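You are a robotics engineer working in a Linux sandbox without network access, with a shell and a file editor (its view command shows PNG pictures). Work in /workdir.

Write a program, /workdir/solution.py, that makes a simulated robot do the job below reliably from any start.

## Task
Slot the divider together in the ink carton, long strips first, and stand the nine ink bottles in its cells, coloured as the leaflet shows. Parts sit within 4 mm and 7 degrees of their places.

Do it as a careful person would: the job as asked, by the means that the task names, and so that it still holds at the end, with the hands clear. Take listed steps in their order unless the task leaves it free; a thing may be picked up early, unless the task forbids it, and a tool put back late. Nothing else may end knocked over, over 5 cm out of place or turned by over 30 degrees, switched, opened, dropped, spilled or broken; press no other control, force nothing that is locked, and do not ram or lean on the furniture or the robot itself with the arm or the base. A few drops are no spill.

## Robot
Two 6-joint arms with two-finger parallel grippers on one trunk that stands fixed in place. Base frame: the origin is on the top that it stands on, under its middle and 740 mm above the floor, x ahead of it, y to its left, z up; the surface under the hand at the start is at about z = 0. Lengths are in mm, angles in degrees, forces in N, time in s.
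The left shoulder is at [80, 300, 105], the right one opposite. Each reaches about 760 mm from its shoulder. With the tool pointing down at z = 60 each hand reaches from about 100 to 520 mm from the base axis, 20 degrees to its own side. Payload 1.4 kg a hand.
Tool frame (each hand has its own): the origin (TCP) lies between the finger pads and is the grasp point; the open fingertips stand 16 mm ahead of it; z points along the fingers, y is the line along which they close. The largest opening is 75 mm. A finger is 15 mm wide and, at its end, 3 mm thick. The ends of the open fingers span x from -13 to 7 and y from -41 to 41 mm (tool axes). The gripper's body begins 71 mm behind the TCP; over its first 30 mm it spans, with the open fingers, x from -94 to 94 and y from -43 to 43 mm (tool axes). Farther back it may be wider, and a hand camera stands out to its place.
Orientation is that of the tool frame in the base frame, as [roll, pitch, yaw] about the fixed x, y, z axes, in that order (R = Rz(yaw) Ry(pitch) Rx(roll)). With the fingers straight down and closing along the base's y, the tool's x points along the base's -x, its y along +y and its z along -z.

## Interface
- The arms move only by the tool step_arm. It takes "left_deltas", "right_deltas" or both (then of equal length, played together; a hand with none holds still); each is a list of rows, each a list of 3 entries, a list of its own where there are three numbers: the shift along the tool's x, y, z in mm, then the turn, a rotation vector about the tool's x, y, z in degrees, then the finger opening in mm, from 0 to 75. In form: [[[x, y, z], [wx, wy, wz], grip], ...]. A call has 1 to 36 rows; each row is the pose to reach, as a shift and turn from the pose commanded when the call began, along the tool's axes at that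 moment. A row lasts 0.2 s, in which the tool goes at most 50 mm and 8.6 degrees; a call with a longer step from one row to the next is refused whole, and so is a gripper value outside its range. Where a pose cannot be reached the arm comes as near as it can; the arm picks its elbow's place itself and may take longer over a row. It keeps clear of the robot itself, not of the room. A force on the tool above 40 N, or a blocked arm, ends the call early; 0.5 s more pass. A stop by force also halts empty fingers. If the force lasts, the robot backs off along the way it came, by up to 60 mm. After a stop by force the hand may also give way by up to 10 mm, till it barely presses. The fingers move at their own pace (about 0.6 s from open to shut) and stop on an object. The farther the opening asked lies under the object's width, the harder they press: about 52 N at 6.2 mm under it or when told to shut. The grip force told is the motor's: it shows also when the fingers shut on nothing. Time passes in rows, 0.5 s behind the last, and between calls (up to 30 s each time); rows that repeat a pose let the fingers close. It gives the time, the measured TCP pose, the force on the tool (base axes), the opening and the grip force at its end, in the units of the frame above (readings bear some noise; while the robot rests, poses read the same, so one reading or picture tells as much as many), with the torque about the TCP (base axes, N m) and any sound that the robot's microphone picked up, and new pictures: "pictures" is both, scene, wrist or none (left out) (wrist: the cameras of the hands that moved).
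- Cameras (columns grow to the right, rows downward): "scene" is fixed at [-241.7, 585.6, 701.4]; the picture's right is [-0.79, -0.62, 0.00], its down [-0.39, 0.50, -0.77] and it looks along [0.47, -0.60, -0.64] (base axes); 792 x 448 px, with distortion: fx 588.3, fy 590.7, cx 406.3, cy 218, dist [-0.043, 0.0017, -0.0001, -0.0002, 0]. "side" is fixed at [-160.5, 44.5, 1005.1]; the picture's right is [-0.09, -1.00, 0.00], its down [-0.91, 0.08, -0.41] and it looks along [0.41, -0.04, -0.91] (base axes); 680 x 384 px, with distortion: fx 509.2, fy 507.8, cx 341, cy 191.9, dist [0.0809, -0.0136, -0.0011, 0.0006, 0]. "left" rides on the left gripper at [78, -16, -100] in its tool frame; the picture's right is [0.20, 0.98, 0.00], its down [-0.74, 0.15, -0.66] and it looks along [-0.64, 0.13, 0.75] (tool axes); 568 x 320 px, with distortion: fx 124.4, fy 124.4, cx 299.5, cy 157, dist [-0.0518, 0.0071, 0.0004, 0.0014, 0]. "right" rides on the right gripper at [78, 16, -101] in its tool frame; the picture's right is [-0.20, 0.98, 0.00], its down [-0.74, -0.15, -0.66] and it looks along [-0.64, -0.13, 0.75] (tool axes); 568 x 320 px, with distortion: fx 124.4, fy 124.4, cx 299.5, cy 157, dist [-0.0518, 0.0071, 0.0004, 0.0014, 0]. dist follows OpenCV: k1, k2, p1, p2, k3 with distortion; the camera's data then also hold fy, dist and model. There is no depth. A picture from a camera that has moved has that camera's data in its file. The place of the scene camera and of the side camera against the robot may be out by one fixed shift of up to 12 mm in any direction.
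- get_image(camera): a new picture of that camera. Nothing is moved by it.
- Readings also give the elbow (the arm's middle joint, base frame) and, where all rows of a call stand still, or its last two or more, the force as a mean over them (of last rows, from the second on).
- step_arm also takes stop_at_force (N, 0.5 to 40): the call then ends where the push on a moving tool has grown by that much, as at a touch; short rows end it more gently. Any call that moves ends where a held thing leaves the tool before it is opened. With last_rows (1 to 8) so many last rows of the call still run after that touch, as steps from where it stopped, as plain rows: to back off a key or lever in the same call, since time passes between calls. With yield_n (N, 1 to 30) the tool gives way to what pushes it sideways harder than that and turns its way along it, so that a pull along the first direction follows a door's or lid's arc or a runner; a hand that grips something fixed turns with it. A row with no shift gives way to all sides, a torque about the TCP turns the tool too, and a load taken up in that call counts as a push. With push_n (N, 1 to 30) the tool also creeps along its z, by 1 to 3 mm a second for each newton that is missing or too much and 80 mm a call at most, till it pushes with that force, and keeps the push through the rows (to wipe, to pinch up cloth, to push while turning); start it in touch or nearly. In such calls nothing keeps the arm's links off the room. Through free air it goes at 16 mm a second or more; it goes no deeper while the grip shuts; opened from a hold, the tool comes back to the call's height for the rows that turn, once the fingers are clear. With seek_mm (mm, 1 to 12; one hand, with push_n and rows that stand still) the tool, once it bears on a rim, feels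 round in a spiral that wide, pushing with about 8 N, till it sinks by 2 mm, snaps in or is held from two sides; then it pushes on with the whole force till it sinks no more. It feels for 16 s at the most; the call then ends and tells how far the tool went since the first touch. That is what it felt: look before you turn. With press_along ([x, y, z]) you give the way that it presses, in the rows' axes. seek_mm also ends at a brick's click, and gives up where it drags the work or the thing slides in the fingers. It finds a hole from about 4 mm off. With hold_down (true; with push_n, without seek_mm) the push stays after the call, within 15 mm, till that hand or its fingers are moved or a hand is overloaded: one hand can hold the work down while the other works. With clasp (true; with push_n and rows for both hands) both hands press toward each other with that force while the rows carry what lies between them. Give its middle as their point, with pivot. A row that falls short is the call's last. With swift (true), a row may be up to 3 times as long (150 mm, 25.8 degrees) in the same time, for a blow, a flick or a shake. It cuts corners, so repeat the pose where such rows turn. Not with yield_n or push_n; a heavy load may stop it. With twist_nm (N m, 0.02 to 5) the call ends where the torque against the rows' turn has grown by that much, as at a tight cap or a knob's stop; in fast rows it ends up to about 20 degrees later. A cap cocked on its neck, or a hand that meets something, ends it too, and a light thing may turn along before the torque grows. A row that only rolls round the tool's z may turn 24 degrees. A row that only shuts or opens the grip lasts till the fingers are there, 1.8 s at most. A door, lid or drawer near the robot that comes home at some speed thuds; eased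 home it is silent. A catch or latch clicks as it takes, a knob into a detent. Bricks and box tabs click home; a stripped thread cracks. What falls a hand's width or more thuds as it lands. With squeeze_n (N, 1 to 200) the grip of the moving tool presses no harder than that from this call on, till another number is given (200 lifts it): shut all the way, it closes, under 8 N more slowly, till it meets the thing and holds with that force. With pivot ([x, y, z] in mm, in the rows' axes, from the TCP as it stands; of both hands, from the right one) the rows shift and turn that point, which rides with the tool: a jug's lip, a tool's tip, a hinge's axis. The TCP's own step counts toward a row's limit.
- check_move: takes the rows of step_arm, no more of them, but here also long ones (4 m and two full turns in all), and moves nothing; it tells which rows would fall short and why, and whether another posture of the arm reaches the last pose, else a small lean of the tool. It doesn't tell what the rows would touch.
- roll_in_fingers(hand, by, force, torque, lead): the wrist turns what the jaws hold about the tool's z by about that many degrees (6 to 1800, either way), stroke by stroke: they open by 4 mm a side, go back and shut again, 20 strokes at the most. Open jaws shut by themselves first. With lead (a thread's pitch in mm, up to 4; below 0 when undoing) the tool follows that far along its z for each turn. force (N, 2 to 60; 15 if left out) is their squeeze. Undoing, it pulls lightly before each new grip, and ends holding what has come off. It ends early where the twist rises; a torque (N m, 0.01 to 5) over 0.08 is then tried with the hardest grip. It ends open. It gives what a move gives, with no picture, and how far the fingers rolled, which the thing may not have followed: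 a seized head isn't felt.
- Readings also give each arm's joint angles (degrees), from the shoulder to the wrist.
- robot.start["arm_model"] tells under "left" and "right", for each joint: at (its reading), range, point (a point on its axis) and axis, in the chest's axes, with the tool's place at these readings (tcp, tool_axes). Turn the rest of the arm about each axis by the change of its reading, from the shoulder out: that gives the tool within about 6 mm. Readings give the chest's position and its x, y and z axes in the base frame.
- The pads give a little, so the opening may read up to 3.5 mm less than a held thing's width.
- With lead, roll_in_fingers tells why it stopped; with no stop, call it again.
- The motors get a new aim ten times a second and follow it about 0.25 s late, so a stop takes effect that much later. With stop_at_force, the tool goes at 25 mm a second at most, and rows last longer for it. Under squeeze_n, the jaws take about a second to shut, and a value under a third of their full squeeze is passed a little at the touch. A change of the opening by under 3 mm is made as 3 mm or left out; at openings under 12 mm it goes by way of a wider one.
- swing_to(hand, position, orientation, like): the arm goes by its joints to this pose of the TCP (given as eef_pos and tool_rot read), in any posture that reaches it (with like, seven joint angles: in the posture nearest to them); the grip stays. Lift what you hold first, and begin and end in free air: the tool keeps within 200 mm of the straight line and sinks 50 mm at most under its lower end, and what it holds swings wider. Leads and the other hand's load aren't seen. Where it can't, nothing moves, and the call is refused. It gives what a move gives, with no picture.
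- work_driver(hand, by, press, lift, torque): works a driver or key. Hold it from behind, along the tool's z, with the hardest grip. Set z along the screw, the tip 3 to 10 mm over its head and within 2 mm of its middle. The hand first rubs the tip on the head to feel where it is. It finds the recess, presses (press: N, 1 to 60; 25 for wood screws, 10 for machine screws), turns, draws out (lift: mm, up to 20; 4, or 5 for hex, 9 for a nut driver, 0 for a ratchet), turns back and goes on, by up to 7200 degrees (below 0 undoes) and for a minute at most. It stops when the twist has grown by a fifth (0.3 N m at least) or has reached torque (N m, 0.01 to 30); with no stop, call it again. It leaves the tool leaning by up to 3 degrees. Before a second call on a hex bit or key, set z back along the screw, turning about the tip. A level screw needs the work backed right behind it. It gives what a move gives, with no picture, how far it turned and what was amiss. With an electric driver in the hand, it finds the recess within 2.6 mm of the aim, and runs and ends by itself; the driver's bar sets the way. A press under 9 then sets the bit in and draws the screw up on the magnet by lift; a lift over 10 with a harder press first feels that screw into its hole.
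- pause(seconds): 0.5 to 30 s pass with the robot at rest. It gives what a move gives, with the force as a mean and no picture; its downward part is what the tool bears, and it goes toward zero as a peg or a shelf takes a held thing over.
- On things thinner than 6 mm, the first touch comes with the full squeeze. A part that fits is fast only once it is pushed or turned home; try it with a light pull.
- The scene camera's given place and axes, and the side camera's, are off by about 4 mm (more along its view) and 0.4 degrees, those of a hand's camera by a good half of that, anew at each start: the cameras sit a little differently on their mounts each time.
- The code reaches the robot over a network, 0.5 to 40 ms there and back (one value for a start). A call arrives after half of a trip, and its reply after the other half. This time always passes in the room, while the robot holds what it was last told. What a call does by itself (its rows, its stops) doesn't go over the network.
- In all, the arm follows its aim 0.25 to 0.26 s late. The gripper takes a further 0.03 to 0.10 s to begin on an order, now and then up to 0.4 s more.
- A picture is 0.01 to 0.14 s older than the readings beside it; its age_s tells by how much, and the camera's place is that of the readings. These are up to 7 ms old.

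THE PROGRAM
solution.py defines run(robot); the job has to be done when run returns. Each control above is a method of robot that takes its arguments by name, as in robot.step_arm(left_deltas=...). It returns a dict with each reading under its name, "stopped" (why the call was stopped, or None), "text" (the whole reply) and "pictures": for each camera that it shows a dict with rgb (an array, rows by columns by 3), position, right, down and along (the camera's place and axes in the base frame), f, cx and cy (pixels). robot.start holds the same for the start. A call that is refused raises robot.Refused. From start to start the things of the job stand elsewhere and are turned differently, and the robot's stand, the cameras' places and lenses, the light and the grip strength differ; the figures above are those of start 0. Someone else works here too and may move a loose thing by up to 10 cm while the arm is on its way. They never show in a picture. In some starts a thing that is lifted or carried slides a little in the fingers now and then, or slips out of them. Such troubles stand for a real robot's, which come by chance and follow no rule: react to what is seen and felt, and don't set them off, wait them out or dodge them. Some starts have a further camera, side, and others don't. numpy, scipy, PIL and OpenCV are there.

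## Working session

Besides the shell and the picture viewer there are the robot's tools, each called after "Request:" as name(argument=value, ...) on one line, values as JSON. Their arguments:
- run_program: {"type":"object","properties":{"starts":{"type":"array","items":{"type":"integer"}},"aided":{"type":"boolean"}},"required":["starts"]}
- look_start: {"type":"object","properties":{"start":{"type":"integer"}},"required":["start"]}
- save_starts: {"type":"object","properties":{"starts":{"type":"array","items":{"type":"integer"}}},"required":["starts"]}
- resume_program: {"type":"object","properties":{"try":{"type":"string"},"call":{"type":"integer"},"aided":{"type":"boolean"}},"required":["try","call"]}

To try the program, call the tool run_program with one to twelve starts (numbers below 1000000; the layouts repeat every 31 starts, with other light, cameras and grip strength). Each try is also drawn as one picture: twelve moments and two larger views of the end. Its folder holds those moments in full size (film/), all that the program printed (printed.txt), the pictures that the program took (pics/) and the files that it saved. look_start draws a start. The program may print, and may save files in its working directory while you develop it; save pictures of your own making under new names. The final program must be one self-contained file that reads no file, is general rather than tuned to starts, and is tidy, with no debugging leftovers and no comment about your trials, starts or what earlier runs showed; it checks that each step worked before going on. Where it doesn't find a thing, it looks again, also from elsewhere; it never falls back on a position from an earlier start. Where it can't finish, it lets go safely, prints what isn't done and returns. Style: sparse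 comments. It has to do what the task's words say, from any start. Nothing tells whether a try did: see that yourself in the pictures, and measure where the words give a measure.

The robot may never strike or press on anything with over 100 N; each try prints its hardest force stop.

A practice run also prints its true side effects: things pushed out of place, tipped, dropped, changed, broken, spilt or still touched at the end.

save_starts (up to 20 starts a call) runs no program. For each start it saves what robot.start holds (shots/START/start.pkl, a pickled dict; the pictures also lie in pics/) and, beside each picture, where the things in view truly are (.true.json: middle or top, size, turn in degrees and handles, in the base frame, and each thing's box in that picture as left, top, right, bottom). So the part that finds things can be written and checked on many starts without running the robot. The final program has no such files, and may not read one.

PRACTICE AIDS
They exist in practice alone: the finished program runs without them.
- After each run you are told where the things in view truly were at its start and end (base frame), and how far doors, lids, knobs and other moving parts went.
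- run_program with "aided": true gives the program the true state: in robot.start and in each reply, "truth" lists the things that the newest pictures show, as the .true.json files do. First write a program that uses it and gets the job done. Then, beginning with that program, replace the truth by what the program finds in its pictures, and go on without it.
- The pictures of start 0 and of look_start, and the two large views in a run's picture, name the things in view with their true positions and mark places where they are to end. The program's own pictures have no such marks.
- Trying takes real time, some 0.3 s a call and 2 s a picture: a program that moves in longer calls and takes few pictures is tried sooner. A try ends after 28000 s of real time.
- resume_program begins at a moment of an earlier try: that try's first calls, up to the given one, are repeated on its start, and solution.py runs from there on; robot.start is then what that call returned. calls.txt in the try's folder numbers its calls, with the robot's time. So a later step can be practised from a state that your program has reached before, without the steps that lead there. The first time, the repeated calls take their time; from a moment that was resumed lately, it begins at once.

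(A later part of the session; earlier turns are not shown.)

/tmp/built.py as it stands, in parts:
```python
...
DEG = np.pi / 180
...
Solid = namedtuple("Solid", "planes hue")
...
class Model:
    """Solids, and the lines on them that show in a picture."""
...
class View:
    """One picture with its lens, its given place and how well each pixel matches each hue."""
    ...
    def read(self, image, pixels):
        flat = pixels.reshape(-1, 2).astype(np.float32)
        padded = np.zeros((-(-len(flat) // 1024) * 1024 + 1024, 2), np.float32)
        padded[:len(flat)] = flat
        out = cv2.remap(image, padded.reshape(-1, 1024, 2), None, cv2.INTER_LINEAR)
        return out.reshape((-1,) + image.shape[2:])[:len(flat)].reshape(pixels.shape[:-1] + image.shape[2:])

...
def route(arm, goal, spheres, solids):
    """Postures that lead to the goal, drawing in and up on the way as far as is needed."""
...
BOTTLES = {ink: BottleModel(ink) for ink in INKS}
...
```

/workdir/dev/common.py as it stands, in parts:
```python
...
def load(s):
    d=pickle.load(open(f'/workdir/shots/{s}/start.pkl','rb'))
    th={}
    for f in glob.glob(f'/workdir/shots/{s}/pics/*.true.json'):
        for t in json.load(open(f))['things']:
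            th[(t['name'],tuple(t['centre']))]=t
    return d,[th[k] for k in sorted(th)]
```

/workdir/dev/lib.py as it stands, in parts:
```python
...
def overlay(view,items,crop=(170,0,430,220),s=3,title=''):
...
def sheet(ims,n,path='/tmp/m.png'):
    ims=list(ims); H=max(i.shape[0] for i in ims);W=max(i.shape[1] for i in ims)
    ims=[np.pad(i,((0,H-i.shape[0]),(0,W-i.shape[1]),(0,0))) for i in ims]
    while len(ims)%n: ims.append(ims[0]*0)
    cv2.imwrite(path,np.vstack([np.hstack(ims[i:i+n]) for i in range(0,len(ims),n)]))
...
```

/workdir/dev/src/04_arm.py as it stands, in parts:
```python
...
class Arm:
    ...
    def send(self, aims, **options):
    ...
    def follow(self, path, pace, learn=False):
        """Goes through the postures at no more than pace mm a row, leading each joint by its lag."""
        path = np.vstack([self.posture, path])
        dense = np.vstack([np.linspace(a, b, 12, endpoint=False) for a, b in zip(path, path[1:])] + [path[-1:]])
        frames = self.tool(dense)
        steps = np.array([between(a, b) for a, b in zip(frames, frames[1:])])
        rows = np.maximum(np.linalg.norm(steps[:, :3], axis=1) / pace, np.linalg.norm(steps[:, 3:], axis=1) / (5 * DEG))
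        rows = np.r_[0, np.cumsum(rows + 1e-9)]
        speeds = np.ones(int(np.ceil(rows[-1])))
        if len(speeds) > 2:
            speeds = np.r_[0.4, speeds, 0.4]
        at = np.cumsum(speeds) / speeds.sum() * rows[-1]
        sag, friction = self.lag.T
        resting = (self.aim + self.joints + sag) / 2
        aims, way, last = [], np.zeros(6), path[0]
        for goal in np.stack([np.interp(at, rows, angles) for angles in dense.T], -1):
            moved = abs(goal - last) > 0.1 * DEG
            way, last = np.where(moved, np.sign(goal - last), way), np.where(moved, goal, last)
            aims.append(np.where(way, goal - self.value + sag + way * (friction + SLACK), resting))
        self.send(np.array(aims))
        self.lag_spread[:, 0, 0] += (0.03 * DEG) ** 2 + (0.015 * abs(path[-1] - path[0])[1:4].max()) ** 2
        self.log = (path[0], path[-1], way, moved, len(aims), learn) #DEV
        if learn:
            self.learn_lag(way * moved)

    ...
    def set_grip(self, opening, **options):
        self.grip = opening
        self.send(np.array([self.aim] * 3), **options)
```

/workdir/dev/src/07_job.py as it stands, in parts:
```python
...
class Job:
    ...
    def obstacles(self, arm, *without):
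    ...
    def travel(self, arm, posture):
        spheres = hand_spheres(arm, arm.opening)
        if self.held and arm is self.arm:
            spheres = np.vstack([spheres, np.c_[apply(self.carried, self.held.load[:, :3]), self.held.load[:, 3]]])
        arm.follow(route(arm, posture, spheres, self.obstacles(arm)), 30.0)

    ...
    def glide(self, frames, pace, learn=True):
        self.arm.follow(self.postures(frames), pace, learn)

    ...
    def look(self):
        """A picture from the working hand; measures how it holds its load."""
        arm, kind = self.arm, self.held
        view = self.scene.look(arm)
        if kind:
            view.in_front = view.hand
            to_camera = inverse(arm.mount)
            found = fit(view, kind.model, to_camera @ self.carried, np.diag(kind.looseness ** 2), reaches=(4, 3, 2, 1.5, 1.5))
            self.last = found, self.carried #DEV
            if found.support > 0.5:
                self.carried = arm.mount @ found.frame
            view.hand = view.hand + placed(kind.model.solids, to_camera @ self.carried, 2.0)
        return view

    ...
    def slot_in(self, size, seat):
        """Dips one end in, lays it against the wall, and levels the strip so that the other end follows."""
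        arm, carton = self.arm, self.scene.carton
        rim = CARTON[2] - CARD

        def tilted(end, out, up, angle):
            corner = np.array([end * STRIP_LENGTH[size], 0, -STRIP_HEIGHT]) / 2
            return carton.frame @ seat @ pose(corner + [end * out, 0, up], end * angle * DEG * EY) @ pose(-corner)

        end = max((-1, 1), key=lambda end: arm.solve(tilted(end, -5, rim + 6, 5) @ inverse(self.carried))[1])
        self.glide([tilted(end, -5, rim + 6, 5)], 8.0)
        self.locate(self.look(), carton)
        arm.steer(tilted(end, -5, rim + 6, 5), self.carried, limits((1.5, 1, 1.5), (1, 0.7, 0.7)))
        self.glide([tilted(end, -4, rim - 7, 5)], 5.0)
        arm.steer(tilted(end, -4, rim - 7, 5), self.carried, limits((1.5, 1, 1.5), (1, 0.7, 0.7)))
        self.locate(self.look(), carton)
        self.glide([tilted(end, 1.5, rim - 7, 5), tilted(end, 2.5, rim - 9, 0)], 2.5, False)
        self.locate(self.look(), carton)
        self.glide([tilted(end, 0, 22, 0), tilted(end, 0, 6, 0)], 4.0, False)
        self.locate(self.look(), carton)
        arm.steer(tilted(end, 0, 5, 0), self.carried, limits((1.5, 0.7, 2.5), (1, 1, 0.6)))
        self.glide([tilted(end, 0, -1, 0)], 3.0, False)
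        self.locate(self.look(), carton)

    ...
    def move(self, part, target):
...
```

View /workdir/runs/014_start0/film.png

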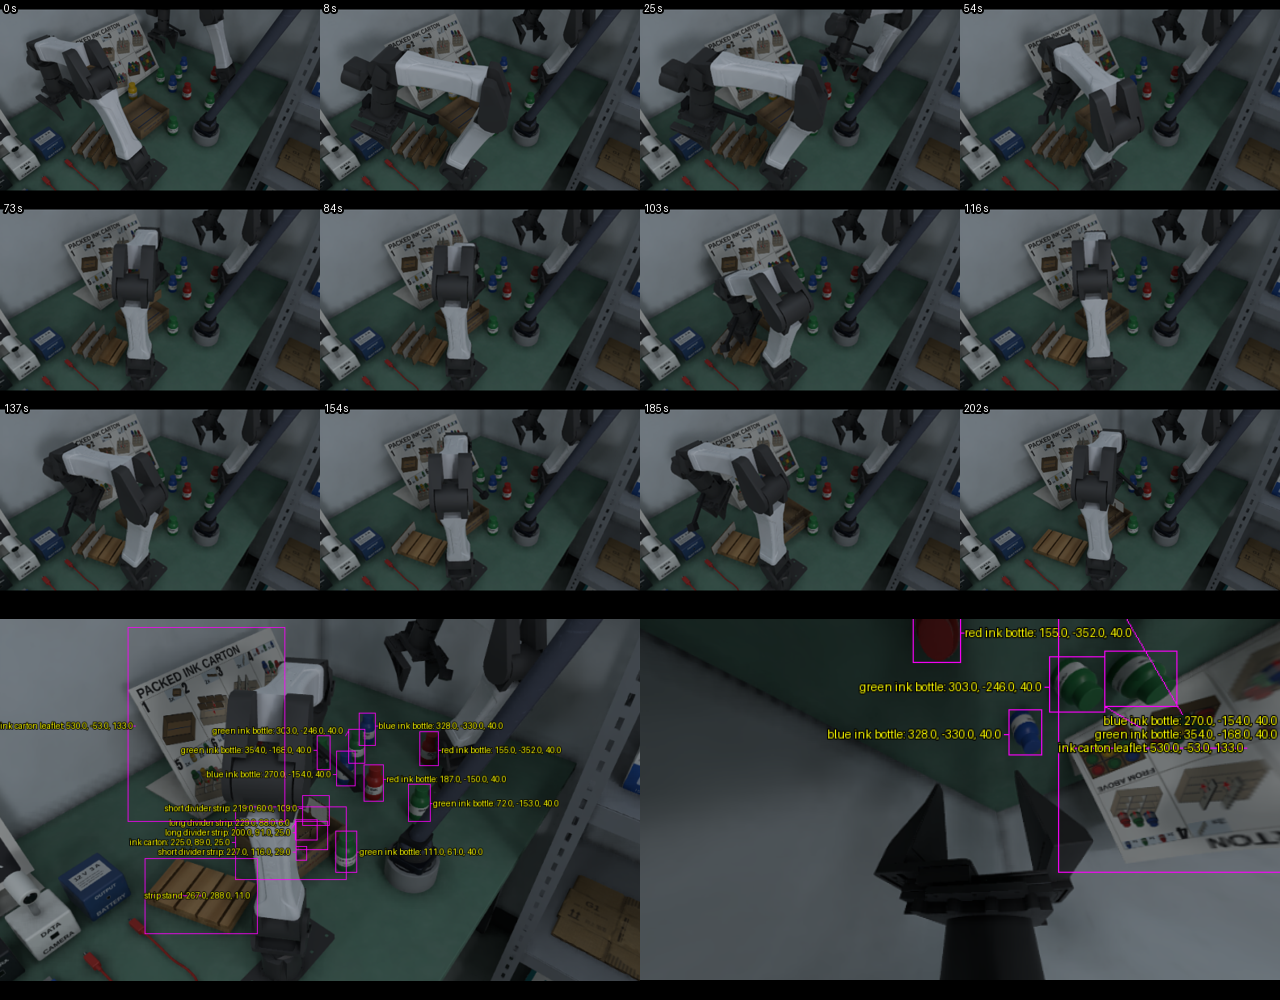

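```bash
cd /workdir/dev && cat > see.py <<'E'
# see.py run ncols scale crop pic[h]...   (h: only the held model; r: raw)
from lib import *
import pickle,sys,glob
def load_run(run):
    d=glob.glob('/workdir/runs/'+run+'*')[0]
    V,FT=pickle.load(open(d+'/views.pkl','rb')); views={}; fits=[]
    for n,name,rgb,focal,centre,dist,frame,truth in V:
        v=View(dict(rgb=rgb,f=focal[0],fy=focal[1],cx=centre[0]+.5,cy=centre[1]+.5,dist=dist,right=frame[:3,0],down=frame[:3,1],along=frame[:3,2],position=frame[:3,3])); v.truth=truth; v.name=name; views[n]=v
    for n,tag,(cls,hue,lines,solids),fr,front,extra in FT:
        if cls=='BottleModel': m=BOTTLES[hue]
        else: m=Model(); m.lines=lines; m.solids=[Solid(*s) for s in solids]
        fits.append((n,tag,m,fr,[Solid(*s) for s in front],extra))
    return views,fits
if __name__=='__main__':
    views,fits=load_run(sys.argv[1]); ims=[]; crop=tuple(map(int,sys.argv[4].split(',')))
    for a in sys.argv[5:]:
        n=int(a.rstrip('hrt')); v=views[n]; items=[]
        for k,tag,m,fr,front,e in fits:
            if k==n and a[-1]!='r' and (tag=='held')==(a[-1]=='h'): v.in_front=front; items.append((m,fr))
        ims.append(overlay(v,items,crop,float(sys.argv[3]),a))
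    sheet(ims,int(sys.argv[2]))
E
python3 see.py 014 3 2.2 200,10,400,200 12h 14h 18h 19 28r 29 35r 38r 39; sed -n '76,200p' ../runs/014_start0/trace.txt | grep -v 'go#' | cut -c1-150 | grep -v stand | head -60
```

```text
 122   pic 23 held sup 0.32 n 16 1.9 -0.1 0.3 -0.2 0.1 -0.2 w 3.4
 125   pic 24 held sup 0.40 n 21 0.0 -0.8 -3.1 -0.3 -1.9 0.5 w 3.4
 125   pic 24 carton out 4.6 sup 0.95 n 233 surp 8 at 247.6 86.1 -94.7 | rel 0.6 22.7 110.4 -0.6 -0.1 -0.2
 129   pic 25 held sup 0.40 n 21 0.0 -0.6 -2.7 -0.2 -0.9 0.2 w 3.4
 129   pic 25 carton out 0.3 sup 0.93 n 228 surp 3 at 248.2 86.0 -94.8 | rel 1.6 23.2 84.3 0.0 -4.6 -0.1
 129     steer 0.8 -1.2 -0.3 0.8 0.0 0.4 -0.1
 132     steer 0.5 0.3 -0.3 -0.7 0.1 -0.2 0.0
 132   pic 26 held sup 0.54 n 27 -0.0 -0.2 1.2 -0.5 1.3 0.2 w 3.4
 132   pic 26 carton out 0.4 sup 0.90 n 211 surp 1 at 248.4 86.3 -94.9 | rel 2.5 22.9 71.2 -0.4 -3.9 0.3
 135   pic 27 held sup 0.50 n 25 0.0 0.1 1.4 -0.1 -0.1 0.2 w 3.4
 136   pic 27 carton out 0.3 sup 0.96 n 214 surp 1 at 248.7 86.5 -95.0 | rel -2.6 22.5 64.7 0.2 -0.3 -0.0
 139   pic 28 held sup 0.54 n 27 -0.0 0.4 1.4 0.2 0.0 0.0 w 3.4
 139   pic 28 carton out 1.7 sup 0.91 n 184 surp 3 at 248.1 85.5 -95.1 | rel -0.9 25.0 34.6 0.6 -0.2 0.3
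 142     steer 0.8 0.5 -0.2 2.0 -0.1 -0.3 -0.1
 144   pic 29 held sup 0.42 n 21 -0.0 0.2 -0.0 0.3 -0.5 0.0 w 3.5
 144   pic 29 carton out 1.1 sup 0.92 n 185 surp 2 at 247.9 84.8 -95.3 | rel -0.4 25.1 29.3 0.4 -0.1 0.7
 146     grip (20.0,) 20.5
 150   pic 30 carton out 0.6 sup 0.84 n 206 surp 1 at 248.3 84.9 -95.4 | rel 0.8 24.1 114.1 0.0 0.0 -0.1
 150 PLAN short call 90 left cost 2.3 tilt 20 x -2 pick 0 (0, 0) place 0 (0, 0)
 156     steer 0.7 -1.3 1.4 0.3 0.1 -0.0 -0.1
 157     steer 0.4 0.1 0.1 -0.4 0.1 -0.1 0.4
 158     steer 0.9 0.1 0.7 -0.4 0.0 -0.3 0.3
 160     grip (0.0,) 3.7
 165   pic 34 held sup 0.72 n 34 0.0 -0.3 1.5 -0.7 0.8 0.1 w 3.7
 170   pic 35 held sup 0.67 n 29 5.0 -0.2 2.7 -0.3 1.0 0.4 w 3.7
 171   pic 35 carton out 3.5 sup 0.75 n 207 surp 6 at 248.4 84.4 -95.6 | rel -24.8 1.4 115.2 -1.3 1.3 89.8
 174   pic 36 held sup 0.77 n 33 0.3 0.0 0.4 0.0 0.1 -0.0 w 3.7
 174   pic 36 carton out 0.5 sup 0.76 n 194 surp 0 at 248.5 83.8 -95.4 | rel -26.5 2.1 84.7 3.2 -4.0 89.7
 175     steer 0.7 0.9 -0.7 -0.9 0.4 -0.4 0.2
 176     steer 0.6 0.4 -0.3 0.7 -0.1 -0.4 0.1
 177   pic 37 held sup 0.79 n 34 -0.3 0.0 0.4 -0.1 -0.4 0.0 w 3.7
 177   pic 37 carton out 0.8 sup 0.76 n 192 surp 1 at 247.7 84.0 -95.2 | rel -26.1 2.8 70.8 4.4 -4.7 89.9
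 181   pic 38 held sup 0.79 n 34 -0.1 0.0 0.2 -0.0 -0.2 0.0 w 3.7
 181   pic 38 carton out 6.3 sup 0.78 n 203 surp 0 at 241.9 85.0 -93.8 | rel -26.6 4.1 61.2 0.2 -0.0 89.0
 186   pic 39 held sup 0.31 n 13 -0.0 0.1 0.2 0.0 0.2 -0.1 w 3.8
 186   pic 39 carton out 3.8 sup 0.70 n 176 surp 12 at 238.6 85.1 -93.3 | rel -26.2 4.7 34.1 0.4 -0.1 89.4
 198     steer 2.1 3.2 -1.3 3.3 -0.3 -1.0 0.2
 202   pic 40 held sup 0.10 n 4 0.0 0.2 1.1 0.0 0.9 -0.1 w 4.0
 202   pic 40 carton out 2.3 sup 0.74 n 177 surp 7 at 237.2 83.6 -93.1 | rel -26.5 5.1 29.9 0.7 -1.4 89.9
 204     grip (20.0,) 19.8
 209   pic 41 carton out 13.9 sup 0.55 n 206 surp 0 at 225.4 91.6 -95.7 | rel -20.9 6.4 110.6 -0.9 1.5 92.4
 209 PLAN short call 131 left cost 2.4 tilt 20 x -2 pick 0 (0, 0) place 0 (0, 0)
 216     steer 0.5 1.0 -0.6 0.3 -0.6 -0.7 -0.1
 218     steer 0.6 0.9 -0.0 -0.5 -0.2 0.2 0.3
 218     steer 0.6 0.8 -0.3 -0.5 -0.2 0.2 0.3
 220     grip (0.0,) 3.5
 224   pic 45 held sup 0.72 n 34 0.0 -0.3 2.1 -0.7 0.1 0.2 w 3.5
 229   pic 46 held sup 0.54 n 25 0.0 -0.0 1.6 -0.4 0.6 0.1 w 3.5
 231 FAILED in locate Failed('the carton is not where it was')
 231 Traceback (most recent call last):
  File "/workdir/dev/wrap.py", line 70, in main
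    try: (body or lib.run)(spy)
         ~~~~~~~~~~~~~~~~~^^^^^
  File "/tmp/built.py", line 1336, in run
    Job(robot).work()
    ~~~~~~~~~~~~~~~^^
  File "/tmp/built.py", line 1324, in work
    ~~~~~~~~~^^^^^^^^^^^^^^^^^^^^^^^^^^^^^^^^^^^^^^^^^^^^^^^^^^^^^^^^^^^^^^^^
  File "/tmp/built.py", line 1312, in move
    self.bring(seat, plan)
```

View /tmp/m.png

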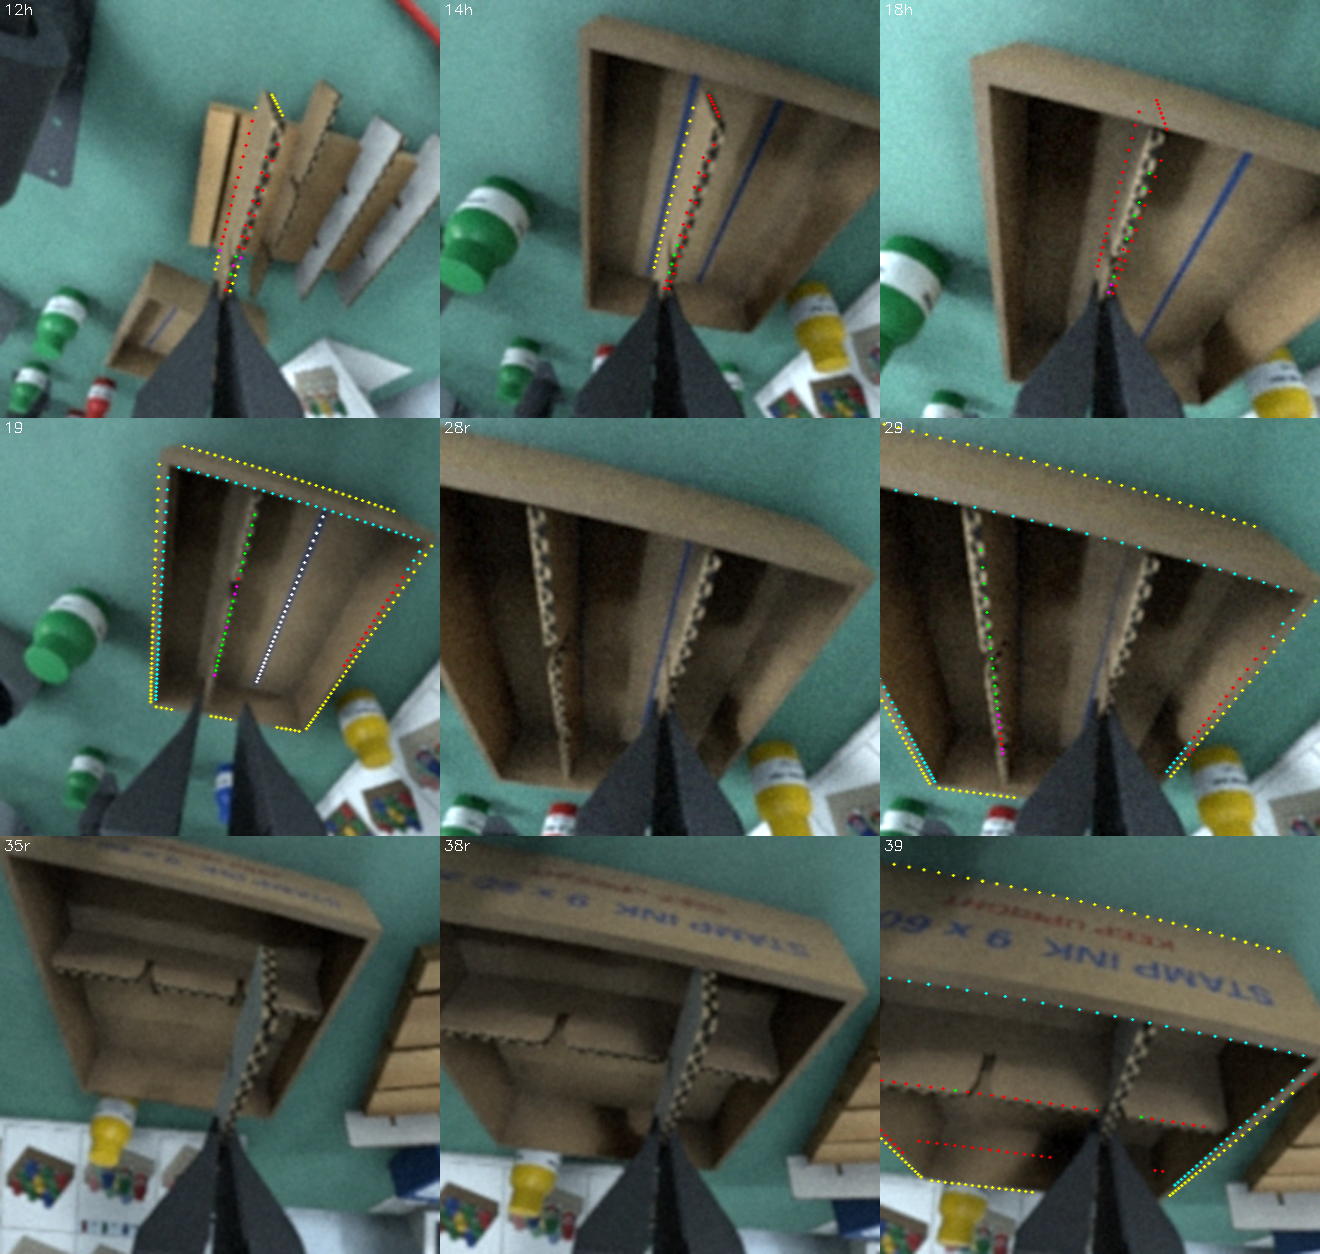

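```bash
cd /workdir/dev && cat > z.py <<'E'
from see import *
views,fits=load_run('014')
for n in [11,12,13,14,15,16,17,18,19,26,27,28,29,30]:
    print(n,[(t['name'][:4],t['centre'],t['yaw'],t['tilt']) for t in views[n].truth if 'long' in t['name'] or t['name']=='ink carton'])
E
python3 z.py; grep -n -A12 "pic 28 carton" ../runs/014_start0/trace.txt | cut -c1-140
```

```text
11 [('ink ', [249.0, 81.0, 25.0], -94.0, 0), ('long', [205.0, 268.0, 33.0], -73.0, 0), ('long', [247.0, 281.0, 33.0], -73.0, 0)]
12 [('ink ', [249.0, 81.0, 25.0], -94.0, 0), ('long', [205.0, 269.0, 119.0], -73.0, 0), ('long', [247.0, 281.0, 33.0], -73.0, 0)]
13 [('ink ', [249.0, 81.0, 25.0], -94.0, 0), ('long', [220.0, 79.0, 110.0], -93.0, 1), ('long', [247.0, 281.0, 33.0], -73.0, 0)]
14 [('ink ', [249.0, 81.0, 25.0], -94.0, 0), ('long', [224.0, 81.0, 83.0], -93.0, 4), ('long', [247.0, 281.0, 33.0], -73.0, 0)]
15 [('ink ', [249.0, 81.0, 25.0], -94.0, 0), ('long', [224.0, 81.0, 70.0], -93.0, 4), ('long', [247.0, 281.0, 33.0], -73.0, 0)]
16 [('ink ', [249.0, 83.0, 25.0], -94.0, 0), ('long', [224.0, 86.0, 60.0], -93.0, 1), ('long', [247.0, 281.0, 33.0], -73.0, 0)]
17 [('ink ', [248.0, 84.0, 25.0], -94.0, 0), ('long', [226.0, 85.0, 29.0], -94.0, 1), ('long', [247.0, 281.0, 33.0], -73.0, 0)]
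18 [('ink ', [248.0, 84.0, 25.0], -94.0, 0), ('long', [224.0, 86.0, 25.0], -93.0, 0), ('long', [247.0, 281.0, 33.0], -73.0, 0)]
19 [('ink ', [248.0, 84.0, 25.0], -94.0, 0), ('long', [224.0, 86.0, 25.0], -93.0, 0), ('long', [247.0, 281.0, 33.0], -73.0, 0)]
26 [('ink ', [248.0, 84.0, 25.0], -94.0, 0), ('long', [224.0, 86.0, 25.0], -93.0, 0), ('long', [271.0, 78.0, 68.0], -94.0, 5)]
27 [('ink ', [248.0, 84.0, 25.0], -94.0, 0), ('long', [224.0, 86.0, 25.0], -93.0, 0), ('long', [271.0, 84.0, 62.0], -94.0, 1)]
28 [('ink ', [249.0, 82.0, 25.0], -94.0, 0), ('long', [224.0, 85.0, 25.0], -94.0, 0), ('long', [273.0, 80.0, 30.0], -94.0, 1)]
29 [('ink ', [248.0, 81.0, 25.0], -94.0, 0), ('long', [224.0, 84.0, 25.0], -94.0, 0), ('long', [273.0, 79.0, 25.0], -93.0, 0)]
30 [('ink ', [248.0, 81.0, 25.0], -94.0, 0), ('long', [224.0, 84.0, 25.0], -94.0, 0), ('long', [252.0, 81.0, 6.0], -92.0, 90)]
96: 139   pic 28 carton out 1.7 sup 0.91 n 184 surp 3 at 248.1 85.5 -95.1 | rel -0.9 25.0 34.6 0.6 -0.2 0.3
97- 141       go#83 rows 1 err 0.3 -0.6 3.4 | 0.0 -0.7 0.0 -0.1 -0.0 0.1 F -0.2 -0.2 1.9
98- 142       go#84 rows 1 err -0.2 -0.5 1.3 | 0.1 -0.3 0.0 0.0 -0.1 -0.0 F -1.6 2.8 1.4
99- 142     steer 0.8 0.5 -0.2 2.0 -0.1 -0.3 -0.1
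100- 143       go#85 rows 5 err 1.3 -0.7 5.3 | -0.0 -0.4 -0.8 0.7 0.2 0.4 F 1.3 -0.3 7.7
101- 144   pic 29 held sup 0.42 n 21 -0.0 0.2 -0.0 0.3 -0.5 0.0 w 3.5
102- 144   pic 29 carton out 1.1 sup 0.92 n 185 surp 2 at 247.9 84.8 -95.3 | rel -0.4 25.1 29.3 0.4 -0.1 0.7
103- 146     grip (20.0,) 20.5
104- 148       go#88 rows 7 err -0.1 0.1 -3.5 | 0.0 0.6 0.2 -0.2 -0.0 0.0 F 0.4 0.7 -4.2
105- 149       go#89 rows 7 err 0.6 -0.5 -1.1 | -0.0 0.2 -0.0 -0.1 -0.0 -0.1 F -0.4 -0.5 -3.2
106- 150   pic 30 carton out 0.6 sup 0.84 n 206 surp 1 at 248.3 84.9 -95.4 | rel 0.8 24.1 114.1 0.0 0.0 -0.1
107- 150 PLAN short call 90 left cost 2.3 tilt 20 x -2 pick 0 (0, 0) place 0 (0, 0)
108- 152       go#91 rows 10 err -3.0 0.4 1.6 | -0.1 -0.7 0.2 0.4 0.1 0.3 F 3.9 -1.0 2.5
```

```bash
cd /workdir/dev && cat > mv.py <<'E'
from lib import *
import pickle,sys,glob
M=pickle.load(open(glob.glob('/workdir/runs/'+sys.argv[1]+'*')[0]+'/moves.pkl','rb'))
M=[m for m in M if m[0]==sys.argv[2]]
for j in map(int,sys.argv[3:]):
    print('J',j+1); out=[]
    for name,p0,p1,way,moved,rows,learn,aim,joints,post,lag,F,pace in M[:52]:
        out.append('%2d%s%+6.1f %+5.2f'%(rows,'*' if moved[j] else ' ',(p1-p0)[j]/DEG,(aim-joints)[j]/DEG))
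    for k in range(0,len(out),7): print(' | '.join(out[k:k+7]))
E
python3 mv.py 014 left 1 2 3 4
```

```text
J 2
13  -50.2 +0.06 | 13   +1.0 +0.12 | 12   -0.8 +0.28 | 22   +1.2 -0.05 | 25*  -3.2 -0.14 |  7   -0.4 -0.29 |  1*  +1.1 +0.31
 5   -0.0 -0.08 |  1*  +0.2 +0.40 |  1   +0.0 -0.07 |  1   +0.0 -0.15 |  6*  -0.4 -0.42 |  7*  +1.9 +0.39 | 10* +27.2 +0.42
 5*  -0.4 +0.92 |  1*  -2.8 -1.14 |  1   +0.0 -0.58 |  1   +0.0 -0.33 |  1   +0.0 -0.24 |  1   +0.0 -0.23 |  5   +0.1 -0.18
 1*  +0.4 +0.91 |  1*  -0.2 -1.17 |  8*  +3.3 +0.83 | 10   +1.5 +0.55 |  1   +0.0 +0.24 |  2   -0.0 +0.04 |  7*  -1.6 -1.24
 7   -1.0 -1.04 |  9* -17.8 -0.57 |  7   +0.9 +0.75 |  5*  +1.2 +0.39 |  1*  -0.4 -0.39 |  1*  +1.3 +0.19 |  1*  -0.6 -0.74
 6*  -0.4 -0.33 |  7   +0.4 +0.64 | 12* +25.0 +0.78 |  5   -0.3 -0.86 |  2*  -2.8 -1.01 |  5   +0.2 +0.64 |  1*  -0.2 -1.22
 9*  +1.9 +0.93 | 11   +2.4 +0.75 |  1*  +0.8 +1.08 |  1*  +0.7 +1.12 |  5   +0.6 +1.37 |  7*  -1.5 -1.22 |  7   -1.3 -1.24
10* -17.1 -0.27 |  7*  +1.6 +0.54 |  1   +0.0 +0.17
J 3
13  +34.3 +0.50 | 13   -0.2 -0.75 | 12   -0.0 -0.25 | 22   +0.1 +0.35 | 25* +10.2 +0.37 |  7* +14.7 +0.50 |  1*  -0.4 -0.99
 5*  +4.7 +0.65 |  1   +0.0 +0.23 |  1   +0.0 +0.03 |  1   +0.0 -0.07 |  6*  -4.8 -1.00 |  7* -14.9 -0.77 | 10* -19.2 -0.95
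 5*  +6.3 +0.32 |  1*  +3.3 +0.74 |  1   +0.0 +0.29 |  1   +0.0 +0.02 |  1*  +0.2 +0.63 |  1   +0.0 +0.25 |  5*  +2.9 +0.98
 1   +0.0 +0.24 |  1   +0.0 +0.13 |  8*  -1.3 -1.02 | 10*  +5.5 +0.87 |  1   +0.0 +0.42 |  2*  +1.4 +1.23 |  7*  -5.4 -0.73
 7* -12.8 -0.71 |  9* +14.2 +0.55 |  7* +14.4 +0.72 |  5*  +4.2 +0.78 |  1   +0.0 +0.40 |  1   +0.0 +0.18 |  1   +0.0 +0.07
 6*  -4.5 -1.15 |  7* -14.6 -1.18 | 12* -21.9 -1.06 |  5*  +6.1 +0.70 |  2*  +3.4 +0.96 |  5*  +3.0 +0.49 |  1   +0.0 +0.25
 9*  -0.0 -0.82 | 11*  +5.1 +0.81 |  1   +0.0 +0.33 |  1   +0.0 +0.16 |  5*  +1.2 +1.47 |  7*  -5.3 -0.99 |  7* -13.0 -0.93
10* +15.8 +0.41 |  7* +14.2 +0.70 |  1   +0.0 +0.30
J 4
13   -4.6 -0.62 | 13   +0.1 -0.20 | 12   +0.2 +0.60 | 22   -0.1 -0.61 | 25*  +6.0 +0.67 |  7* -13.7 -0.98 |  1*  -0.4 -0.83
 5*  -5.2 -0.65 |  1*  +0.4 +0.92 |  1*  +0.3 +0.77 |  1*  -0.3 -0.64 |  6*  +5.7 +0.75 |  7* +13.8 +0.85 | 10* -10.3 -0.55
 5*  -6.4 -0.62 |  1*  -3.8 -1.35 |  1*  -0.4 -0.57 |  1*  +0.5 +0.93 |  1   +0.0 +0.42 |  1   +0.0 +0.19 |  5*  -3.0 -1.00
 1*  +0.2 +0.63 |  1*  -0.4 -1.04 |  8*  +1.4 +0.69 | 10*  -7.1 -0.72 |  1*  +0.2 +0.69 |  2*  -1.7 -1.73 |  7*  +7.0 +0.50
 7* +13.5 +0.51 |  9*  +7.0 +0.74 |  7* -13.9 -0.99 |  5*  -5.4 -0.78 |  1*  +0.3 +0.89 |  1   +0.0 +0.41 |  1   +0.0 +0.14
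 6*  +5.3 +0.87 |  7* +14.4 +1.04 | 12*  -5.9 -0.40 |  5*  -6.2 -0.88 |  2*  -3.8 -1.32 |  5*  -3.3 -0.80 |  1   +0.0 -0.41
 9*  +0.3 +0.42 | 11*  -7.3 -0.94 |  1   +0.0 -0.49 |  1   +0.0 -0.39 |  5*  -1.8 -1.71 |  7*  +6.8 +0.91 |  7* +13.8 +0.95
10*  +5.0 +0.57 |  7* -14.8 -0.79 |  1   +0.0 -0.12
J 5
13   +0.7 -0.19 | 13   -0.7 +0.68 | 12   +1.2 +0.60 | 22   +0.1 -0.76 | 25*  -9.1 -0.91 |  7   -0.4 -0.67 |  1   +0.0 -0.37
 5   -0.1 -0.69 |  1   +0.0 -0.38 |  1   +0.0 -0.20 |  1   +0.0 -0.08 |  6   -0.1 -0.66 |  7   -0.1 -0.56 | 10*  +2.1 -0.82
 5   -0.3 -0.74 |  1*  -3.7 -1.36 |  1*  -1.0 -1.02 |  1*  +0.5 +0.48 |  1*  +0.5 +0.81 |  1*  +0.4 +0.59 |  5   -0.3 -0.85
 1*  +0.3 +0.77 |  1   +0.0 +0.37 |  8*  +3.5 +0.81 | 10   -0.0 +0.16 |  1   +0.0 +0.00 |  2*  -0.2 -0.86 |  7   -0.0 -0.52
 7   -0.0 -0.27 |  9*  -2.4 -0.83 |  7   +0.3 +0.49 |  5   -0.0 +0.34 |  1   +0.0 +0.06 |  1   +0.0 -0.03 |  1*  +0.2 +0.83
 6   -0.3 -0.72 |  7   +0.2 +0.36 | 12*  +1.1 -0.51 |  5   +0.5 +0.75 |  2*  -4.1 -1.11 |  5   -0.3 -0.63 |  1*  +0.6 +0.85
 9*  +3.3 +0.97 | 11   +0.2 +0.68 |  1*  -0.5 -0.98 |  1   +0.0 -0.46 |  5   +0.3 +0.60 |  7   +0.0 +0.22 |  7   +0.0 +0.17
10* -11.4 -1.07 |  7   +0.1 +0.59 |  1   +0.0 +0.35
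```

```bash
cd /workdir/dev && python3 - <<'E'
p='src/04_arm.py'; s=open(p).read()
s=s.replace("""        self.grip = opening
        self.send(np.array([self.aim] * 3), **options)""","""        \"\"\"Takes any push out of the arm first, so that it does not spring as the fingers move.\"\"\"
        self.send(np.array([self.joints + self.lag[:, 0]] * 2))
        self.grip = opening
        self.send(np.array([self.aim] * 2), **options)""")
s=s.replace("""        self.log = (path""","""        self.lag_spread[:, 1, 1] += (0.015 * abs(path[-1] - path[0])[1:4].max()) ** 2
        self.log = (path""")
open(p,'w').write(s)
p='src/07_job.py'; s=open(p).read()
s=s.replace("if found.support > 0.5:","if found.support > 0.5 and kind.width > CARD:")
s=s.replace("self.glide([tilted(end, 0, -1, 0)], 3.0, False)","self.glide([tilted(end, 0, -1.5, 0)], 3.0, False)")
s=s.replace("arm.follow(route(arm, posture, spheres, self.obstacles(arm)), 30.0)","arm.follow(route(arm, posture, spheres, self.obstacles(arm)), 30.0, True)")
open(p,'w').write(s)
E
python3 -c "import lib"
```

```text
(no output)
```

Request:
run_program(starts=[0,13], aided=true)

```text
start 0: the program ran to its end; ended at 193 s after 135 calls; force stops 0; side effects: short strip is still touched; picture: runs/015_start0/film.png
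truly, at the start (base frame, mm): ink carton middle [249.0, 81.0, 25.0], turned -94.0 degrees; long divider strip middle [205.0, 268.0, 33.0], turned -73.0 degrees; short divider strip middle [289.0, 294.0, 33.0], turned -73.0 degrees; long divider strip middle [247.0, 281.0, 33.0], turned -73.0 degrees; short divider strip middle [331.0, 307.0, 33.0], turned -73.0 degrees; red ink bottle middle [155.0, -352.0, 40.0], turned 166.0 degrees; green ink bottle middle [111.0, 61.0, 40.0], turned -39.0 degrees; blue ink bottle middle [270.0, -154.0, 40.0], turned 172.0 degrees; green ink bottle middle [354.0, -168.0, 40.0], turned -59.0 degrees; yellow ink bottle middle [379.0, 2.0, 40.0], turned 78.0 degrees; green ink bottle middle [72.0, -153.0, 40.0], turned -4.0 degrees; blue ink bottle middle [328.0, -330.0, 40.0], turned 88.0 degrees; green ink bottle middle [303.0, -246.0, 40.0], turned -103.0 degrees; red ink bottle middle [187.0, -150.0, 40.0], turned -90.0 degrees; strip stand middle [268.0, 288.0, 11.0], turned -73.0 degrees; red plug middle [303.0, 402.0, 7.0], turned -90.0 degrees
truly, at the end (base frame, mm): ink carton middle [247.0, 83.0, 25.0], turned -93.0 degrees; long divider strip middle [223.0, 84.0, 25.0], turned -93.0 degrees; short divider strip middle [248.0, 110.0, 25.0], turned -2.0 degrees; long divider strip middle [270.0, 82.0, 25.0], turned -93.0 degrees; short divider strip middle [248.0, 57.0, 82.0], turned -2.0 degrees; red ink bottle middle [155.0, -352.0, 40.0], turned 166.0 degrees; green ink bottle middle [111.0, 61.0, 40.0], turned -39.0 degrees; blue ink bottle middle [270.0, -154.0, 40.0], turned 172.0 degrees; green ink bottle middle [354.0, -168.0, 40.0], turned -59.0 degrees; yellow ink bottle middle [379.0, 2.0, 40.0], turned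 78.0 degrees; green ink bottle middle [72.0, -153.0, 40.0], turned -4.0 degrees; blue ink bottle middle [328.0, -330.0, 40.0], turned 88.0 degrees; green ink bottle middle [303.0, -246.0, 40.0], turned -103.0 degrees; red ink bottle middle [187.0, -150.0, 40.0], turned -90.0 degrees; strip stand middle [269.0, 288.0, 11.0], turned -73.0 degrees; ink carton leaflet middle [530.0, -53.0, 133.0], turned -88.0 degrees
f.look(), carton)
    ~~~~~~~~~~~^^^^^^^^^^^^^^^^^^^^^
  File "/workdir/dev/wrap.py", line 25, in g
    try: r=f(self,*a,**k)
           ~^^^^^^^^^^^^^
  File "/tmp/built.py", line 1197, in locate
    raise Failed("the %s is not where it was" % thing.name)
lib.Failed: the carton is not where it was

real time 212 s, 47 pictures

start 13: the program ran to its end; ended at 362 s after 229 calls; force stops 0; side effects: none; picture: runs/015_start13/film.png
truly, at the start (base frame, mm): ink carton middle [408.0, -355.0, 25.0], turned 83.0 degrees; long divider strip middle [240.0, 3.0, 33.0], turned -106.0 degrees; short divider strip middle [325.0, -22.0, 33.0], turned -106.0 degrees; long divider strip middle [283.0, -10.0, 33.0], turned -106.0 degrees; short divider strip middle [367.0, -34.0, 33.0], turned -106.0 degrees; red ink bottle middle [622.0, -580.0, 40.0], turned 1.0 degrees; green ink bottle middle [209.0, -332.0, 40.0], turned -64.0 degrees; blue ink bottle middle [128.0, -428.0, 40.0], turned -137.0 degrees; green ink bottle middle [510.0, -137.0, 40.0], turned 142.0 degrees; yellow ink bottle middle [508.0, -616.0, 40.0], turned 92.0 degrees; green ink bottle middle [211.0, -230.0, 40.0], turned -179.0 degrees; blue ink bottle middle [219.0, -148.0, 40.0], turned -46.0 degrees; green ink bottle middle [409.0, -186.0, 40.0], turned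 64.0 degrees; red ink bottle middle [209.0, -476.0, 40.0], turned 145.0 degrees; blue plug middle [404.0, 252.0, 7.0], turned -90.0 degrees; blue plug middle [404.0, 338.0, 7.0], turned -90.0 degrees
truly, at the end (base frame, mm): ink carton middle [400.0, -357.0, 25.0], turned 82.0 degrees; long divider strip middle [423.0, -361.0, 25.0], turned 82.0 degrees; short divider strip middle [396.0, -383.0, 25.0], turned 173.0 degrees; long divider strip middle [376.0, -354.0, 25.0], turned 82.0 degrees; short divider strip middle [403.0, -331.0, 25.0], turned 172.0 degrees; red ink bottle middle [622.0, -580.0, 40.0], turned 1.0 degrees; green ink bottle middle [209.0, -332.0, 40.0], turned -64.0 degrees; blue ink bottle middle [128.0, -428.0, 40.0], turned -137.0 degrees; green ink bottle middle [514.0, -133.0, 40.0], turned 146.0 degrees; yellow ink bottle middle [508.0, -616.0, 40.0], turned 92.0 degrees; green ink bottle middle [211.0, -230.0, 40.0], turned -179.0 degrees; blue ink bottle middle [345.0, -402.0, 44.0], turned -144.0 degrees; green ink bottle middle [459.0, -252.0, 19.0], turned -96.0 degrees; red ink bottle middle [209.0, -476.0, 40.0], turned 145.0 degrees; blue lead middle [291.0, 295.0, 3.0]; strip stand middle [304.0, -16.0, 11.0], turned -106.0 degrees

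  File "/tmp/built.py", line 693, in follow
    self.send(np.array(aims))
    ~~~~~~~~~^^^^^^^^^^^^^^^^
  File "/tmp/built.py", line 672, in send
    raise Stopped(reply["stopped"])
lib.Stopped: stopped in row 6 (right hand): the held thing left the tool; the commanded pose is now the measured one

real time 376 s, 70 pictures
```

```bash
cd /workdir/runs/015_start13 && grep -v 'go#' trace.txt | cut -c1-150 | grep -v stand | sed -n '/PLAN blue/,/Traceback/p'; grep -B6 -A1 STOPPED trace.txt | cut -c1-140;  grep 'carton out' ../015_start0/trace.txt | tail -9 | cut -c1-130; cd /workdir/dev;  python3 see.py 015_start13 3 2.2 200,10,400,200 57 59 60h 62h 63 65; cp /tmp/m.png /tmp/m1.png; python3 see.py 015_start0 3 2.2 200,10,400,200 35 41 46;  python3 -c "
import cv2,numpy as np
cv2.imwrite('/tmp/m.png',np.vstack([cv2.imread('/tmp/m1.png'),cv2.imread('/tmp/m.png')]))"
```

```text
 319 PLAN blue call 191 right cost 1.1 tilt 22 x -2 pick 30 (0, 0) place 210 (0, 0)
 323   pic 59 blue out 2.5 sup 0.85 n 53 surp 1 at 231.1 -145.6 1.1 | rel -0.9 -2.1 93.6 0.1 -0.0 29.6
 325   pic 60 blue out 2.0 sup 0.88 n 61 surp 2 at 230.9 -144.7 1.2 | rel -1.5 -0.7 19.1 0.0 0.4 29.9
 325     steer 0.8 -1.7 0.2 -0.9 0.1 0.3 -0.1
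 326     steer 0.7 -0.0 0.5 -1.0 -0.0 0.2 0.0
 327   pic 61 blue out 0.4 sup 0.90 n 62 surp 1 at 231.0 -145.0 1.2 | rel -0.5 0.6 -1.2 -0.1 0.3 30.0
 327     steer 0.9 -0.1 0.7 -1.2 -0.1 0.3 0.0
 330     grip (0.0,) 26.7
 335   pic 62 held sup 0.82 n 45 1.0 0.3 -1.7 0.3 -1.0 0.0 w 26.6
 341   pic 63 held sup 0.91 n 50 0.0 -0.5 -2.9 -0.4 -1.0 0.0 w 26.2
 342   pic 63 carton out 5.7 sup 0.71 n 234 surp 5 at 415.1 -355.1 83.2 | rel -51.1 47.0 91.6 -1.7 0.4 -150.1
 344   pic 64 held sup 0.96 n 55 0.4 -0.1 -1.2 0.0 0.3 0.0 w 26.2
 345   pic 64 carton out 0.6 sup 0.68 n 223 surp 1 at 415.1 -355.5 83.2 | rel -50.5 50.8 52.5 1.1 1.2 -149.7
 346     steer 0.9 -1.7 0.2 0.7 0.4 0.3 0.4
 347   pic 65 held sup 0.96 n 53 -0.4 -0.2 0.4 -0.3 0.2 0.0 w 26.2
 347   pic 65 carton out 0.2 sup 0.71 n 231 surp 0 at 415.0 -355.5 83.2 | rel -54.6 47.4 54.2 -0.2 1.1 -149.6
 347     steer 0.8 -1.6 0.4 1.2 0.7 0.3 0.4
 350   pic 66 held sup 0.89 n 49 0.7 -0.0 -1.0 0.2 0.1 0.0 w 26.2
 350   pic 66 carton out 0.2 sup 0.72 n 237 surp 0 at 414.9 -355.5 83.3 | rel -52.1 45.5 36.4 0.7 -0.1 -150.3
 354   pic 67 held sup 0.44 n 24 -0.3 0.0 1.3 -0.0 -0.9 0.0 w 26.2
 354   pic 67 carton out 0.7 sup 0.70 n 230 surp 1 at 414.8 -355.0 82.9 | rel -53.8 47.3 2.9 -0.5 0.6 -148.8
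 357     grip (36.0,) 36.3
 361 PLAN green call 218 right cost 1.1 tilt 22 x -2 pick 15 (0, 0) place 270 (0, 0)
 365   pic 68 green out 3.7 sup 0.80 n 49 surp 1 at 422.7 -183.1 0.9 | rel 0.5 -0.7 92.9 0.0 -0.3 14.9
 367   pic 69 green out 0.6 sup 0.62 n 43 surp 0 at 422.8 -182.9 0.9 | rel -0.8 -0.5 18.5 -0.1 0.4 15.2
 367     steer 0.8 -0.9 -0.3 -1.5 -0.1 0.4 0.2
 368     steer 0.9 0.5 0.2 1.3 0.1 -0.1 -0.1
 369   pic 70 green out 0.8 sup 0.64 n 44 surp 1 at 423.4 -182.8 0.9 | rel -0.1 0.2 1.8 0.1 -0.2 14.9
 369     steer 0.7 0.5 0.2 1.0 0.1 -0.2 -0.1
 372     grip (0.0,) 27.1
 376    call 229 STOPPED stopped in row 6 (right hand): the held thing left the tool; the commanded pose is now the measured one
 376 FAILED in follow Stopped('stopped in row 6 (right hand): the held thing left the tool; the commanded pose is now the measured one')
 376 Traceback (most recent call last):
 368     steer 0.9 0.5 0.2 1.3 0.1 -0.1 -0.1
 369   pic 70 green out 0.8 sup 0.64 n 44 surp 1 at 423.4 -182.8 0.9 | rel -0.1 0.2 1.8 0.1 -0.2 14.9
 369       go#225 rows 1 err 0.7 0.2 0.8 | 0.0 -0.1 -0.0 -0.1 0.0 0.0 F -3.2 0.3 1.9
 369     steer 0.7 0.5 0.2 1.0 0.1 -0.2 -0.1
 372     grip (0.0,) 27.1
 374       go#228 rows 6 err -1.9 -0.4 -5.3 | 0.0 0.3 0.6 -0.3 -0.0 0.1 F -0.6 -0.1 -4.4
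 376    call 229 STOPPED stopped in row 6 (right hand): the held thing left the tool; the commanded pose is now the measured one
 376 FAILED in follow Stopped('stopped in row 6 (right hand): the held thing left the tool; the commanded pose is now the measured one')
 138   pic 30 carton out 1.5 sup 0.90 n 219 surp 2 at 250.0 85.8 -94.5 | rel 1.2 22.9 116.9 0.4 -0.5 0.5
 158   pic 35 carton out 3.2 sup 0.75 n 212 surp 7 at 249.3 85.6 -94.5 | rel -25.0 -2.5 112.6 -0.4 0.3 89.4
 161   pic 36 carton out 1.2 sup 0.80 n 211 surp 1 at 249.1 85.5 -94.4 | rel -27.8 -0.6 81.2 3.3 -3.0 90.0
 167   pic 37 carton out 1.1 sup 0.77 n 200 surp 2 at 248.8 85.6 -94.3 | rel -25.4 3.2 70.7 4.1 -4.1 89.9
 171   pic 38 carton out 2.5 sup 0.79 n 209 surp 6 at 246.9 85.5 -93.7 | rel -23.8 -0.2 62.7 -0.2 -0.5 88.8
 176   pic 39 carton out 0.7 sup 0.69 n 178 surp 1 at 246.4 85.0 -93.7 | rel -27.3 1.0 29.1 0.1 0.2 90.1
 180   pic 40 carton out 0.3 sup 0.72 n 177 surp 1 at 246.3 84.9 -93.8 | rel -26.7 -0.5 24.9 -0.1 0.0 89.9
 185   pic 41 carton out 1.4 sup 0.58 n 209 surp 2 at 247.2 85.5 -93.7 | rel -25.7 -0.7 115.1 0.0 -0.2 89.8
 206   pic 46 carton out 4.7 sup 0.55 n 206 surp 13 at 246.6 86.4 -93.7 | rel 25.0 -2.2 111.1 0.5 0.5 88.9
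```

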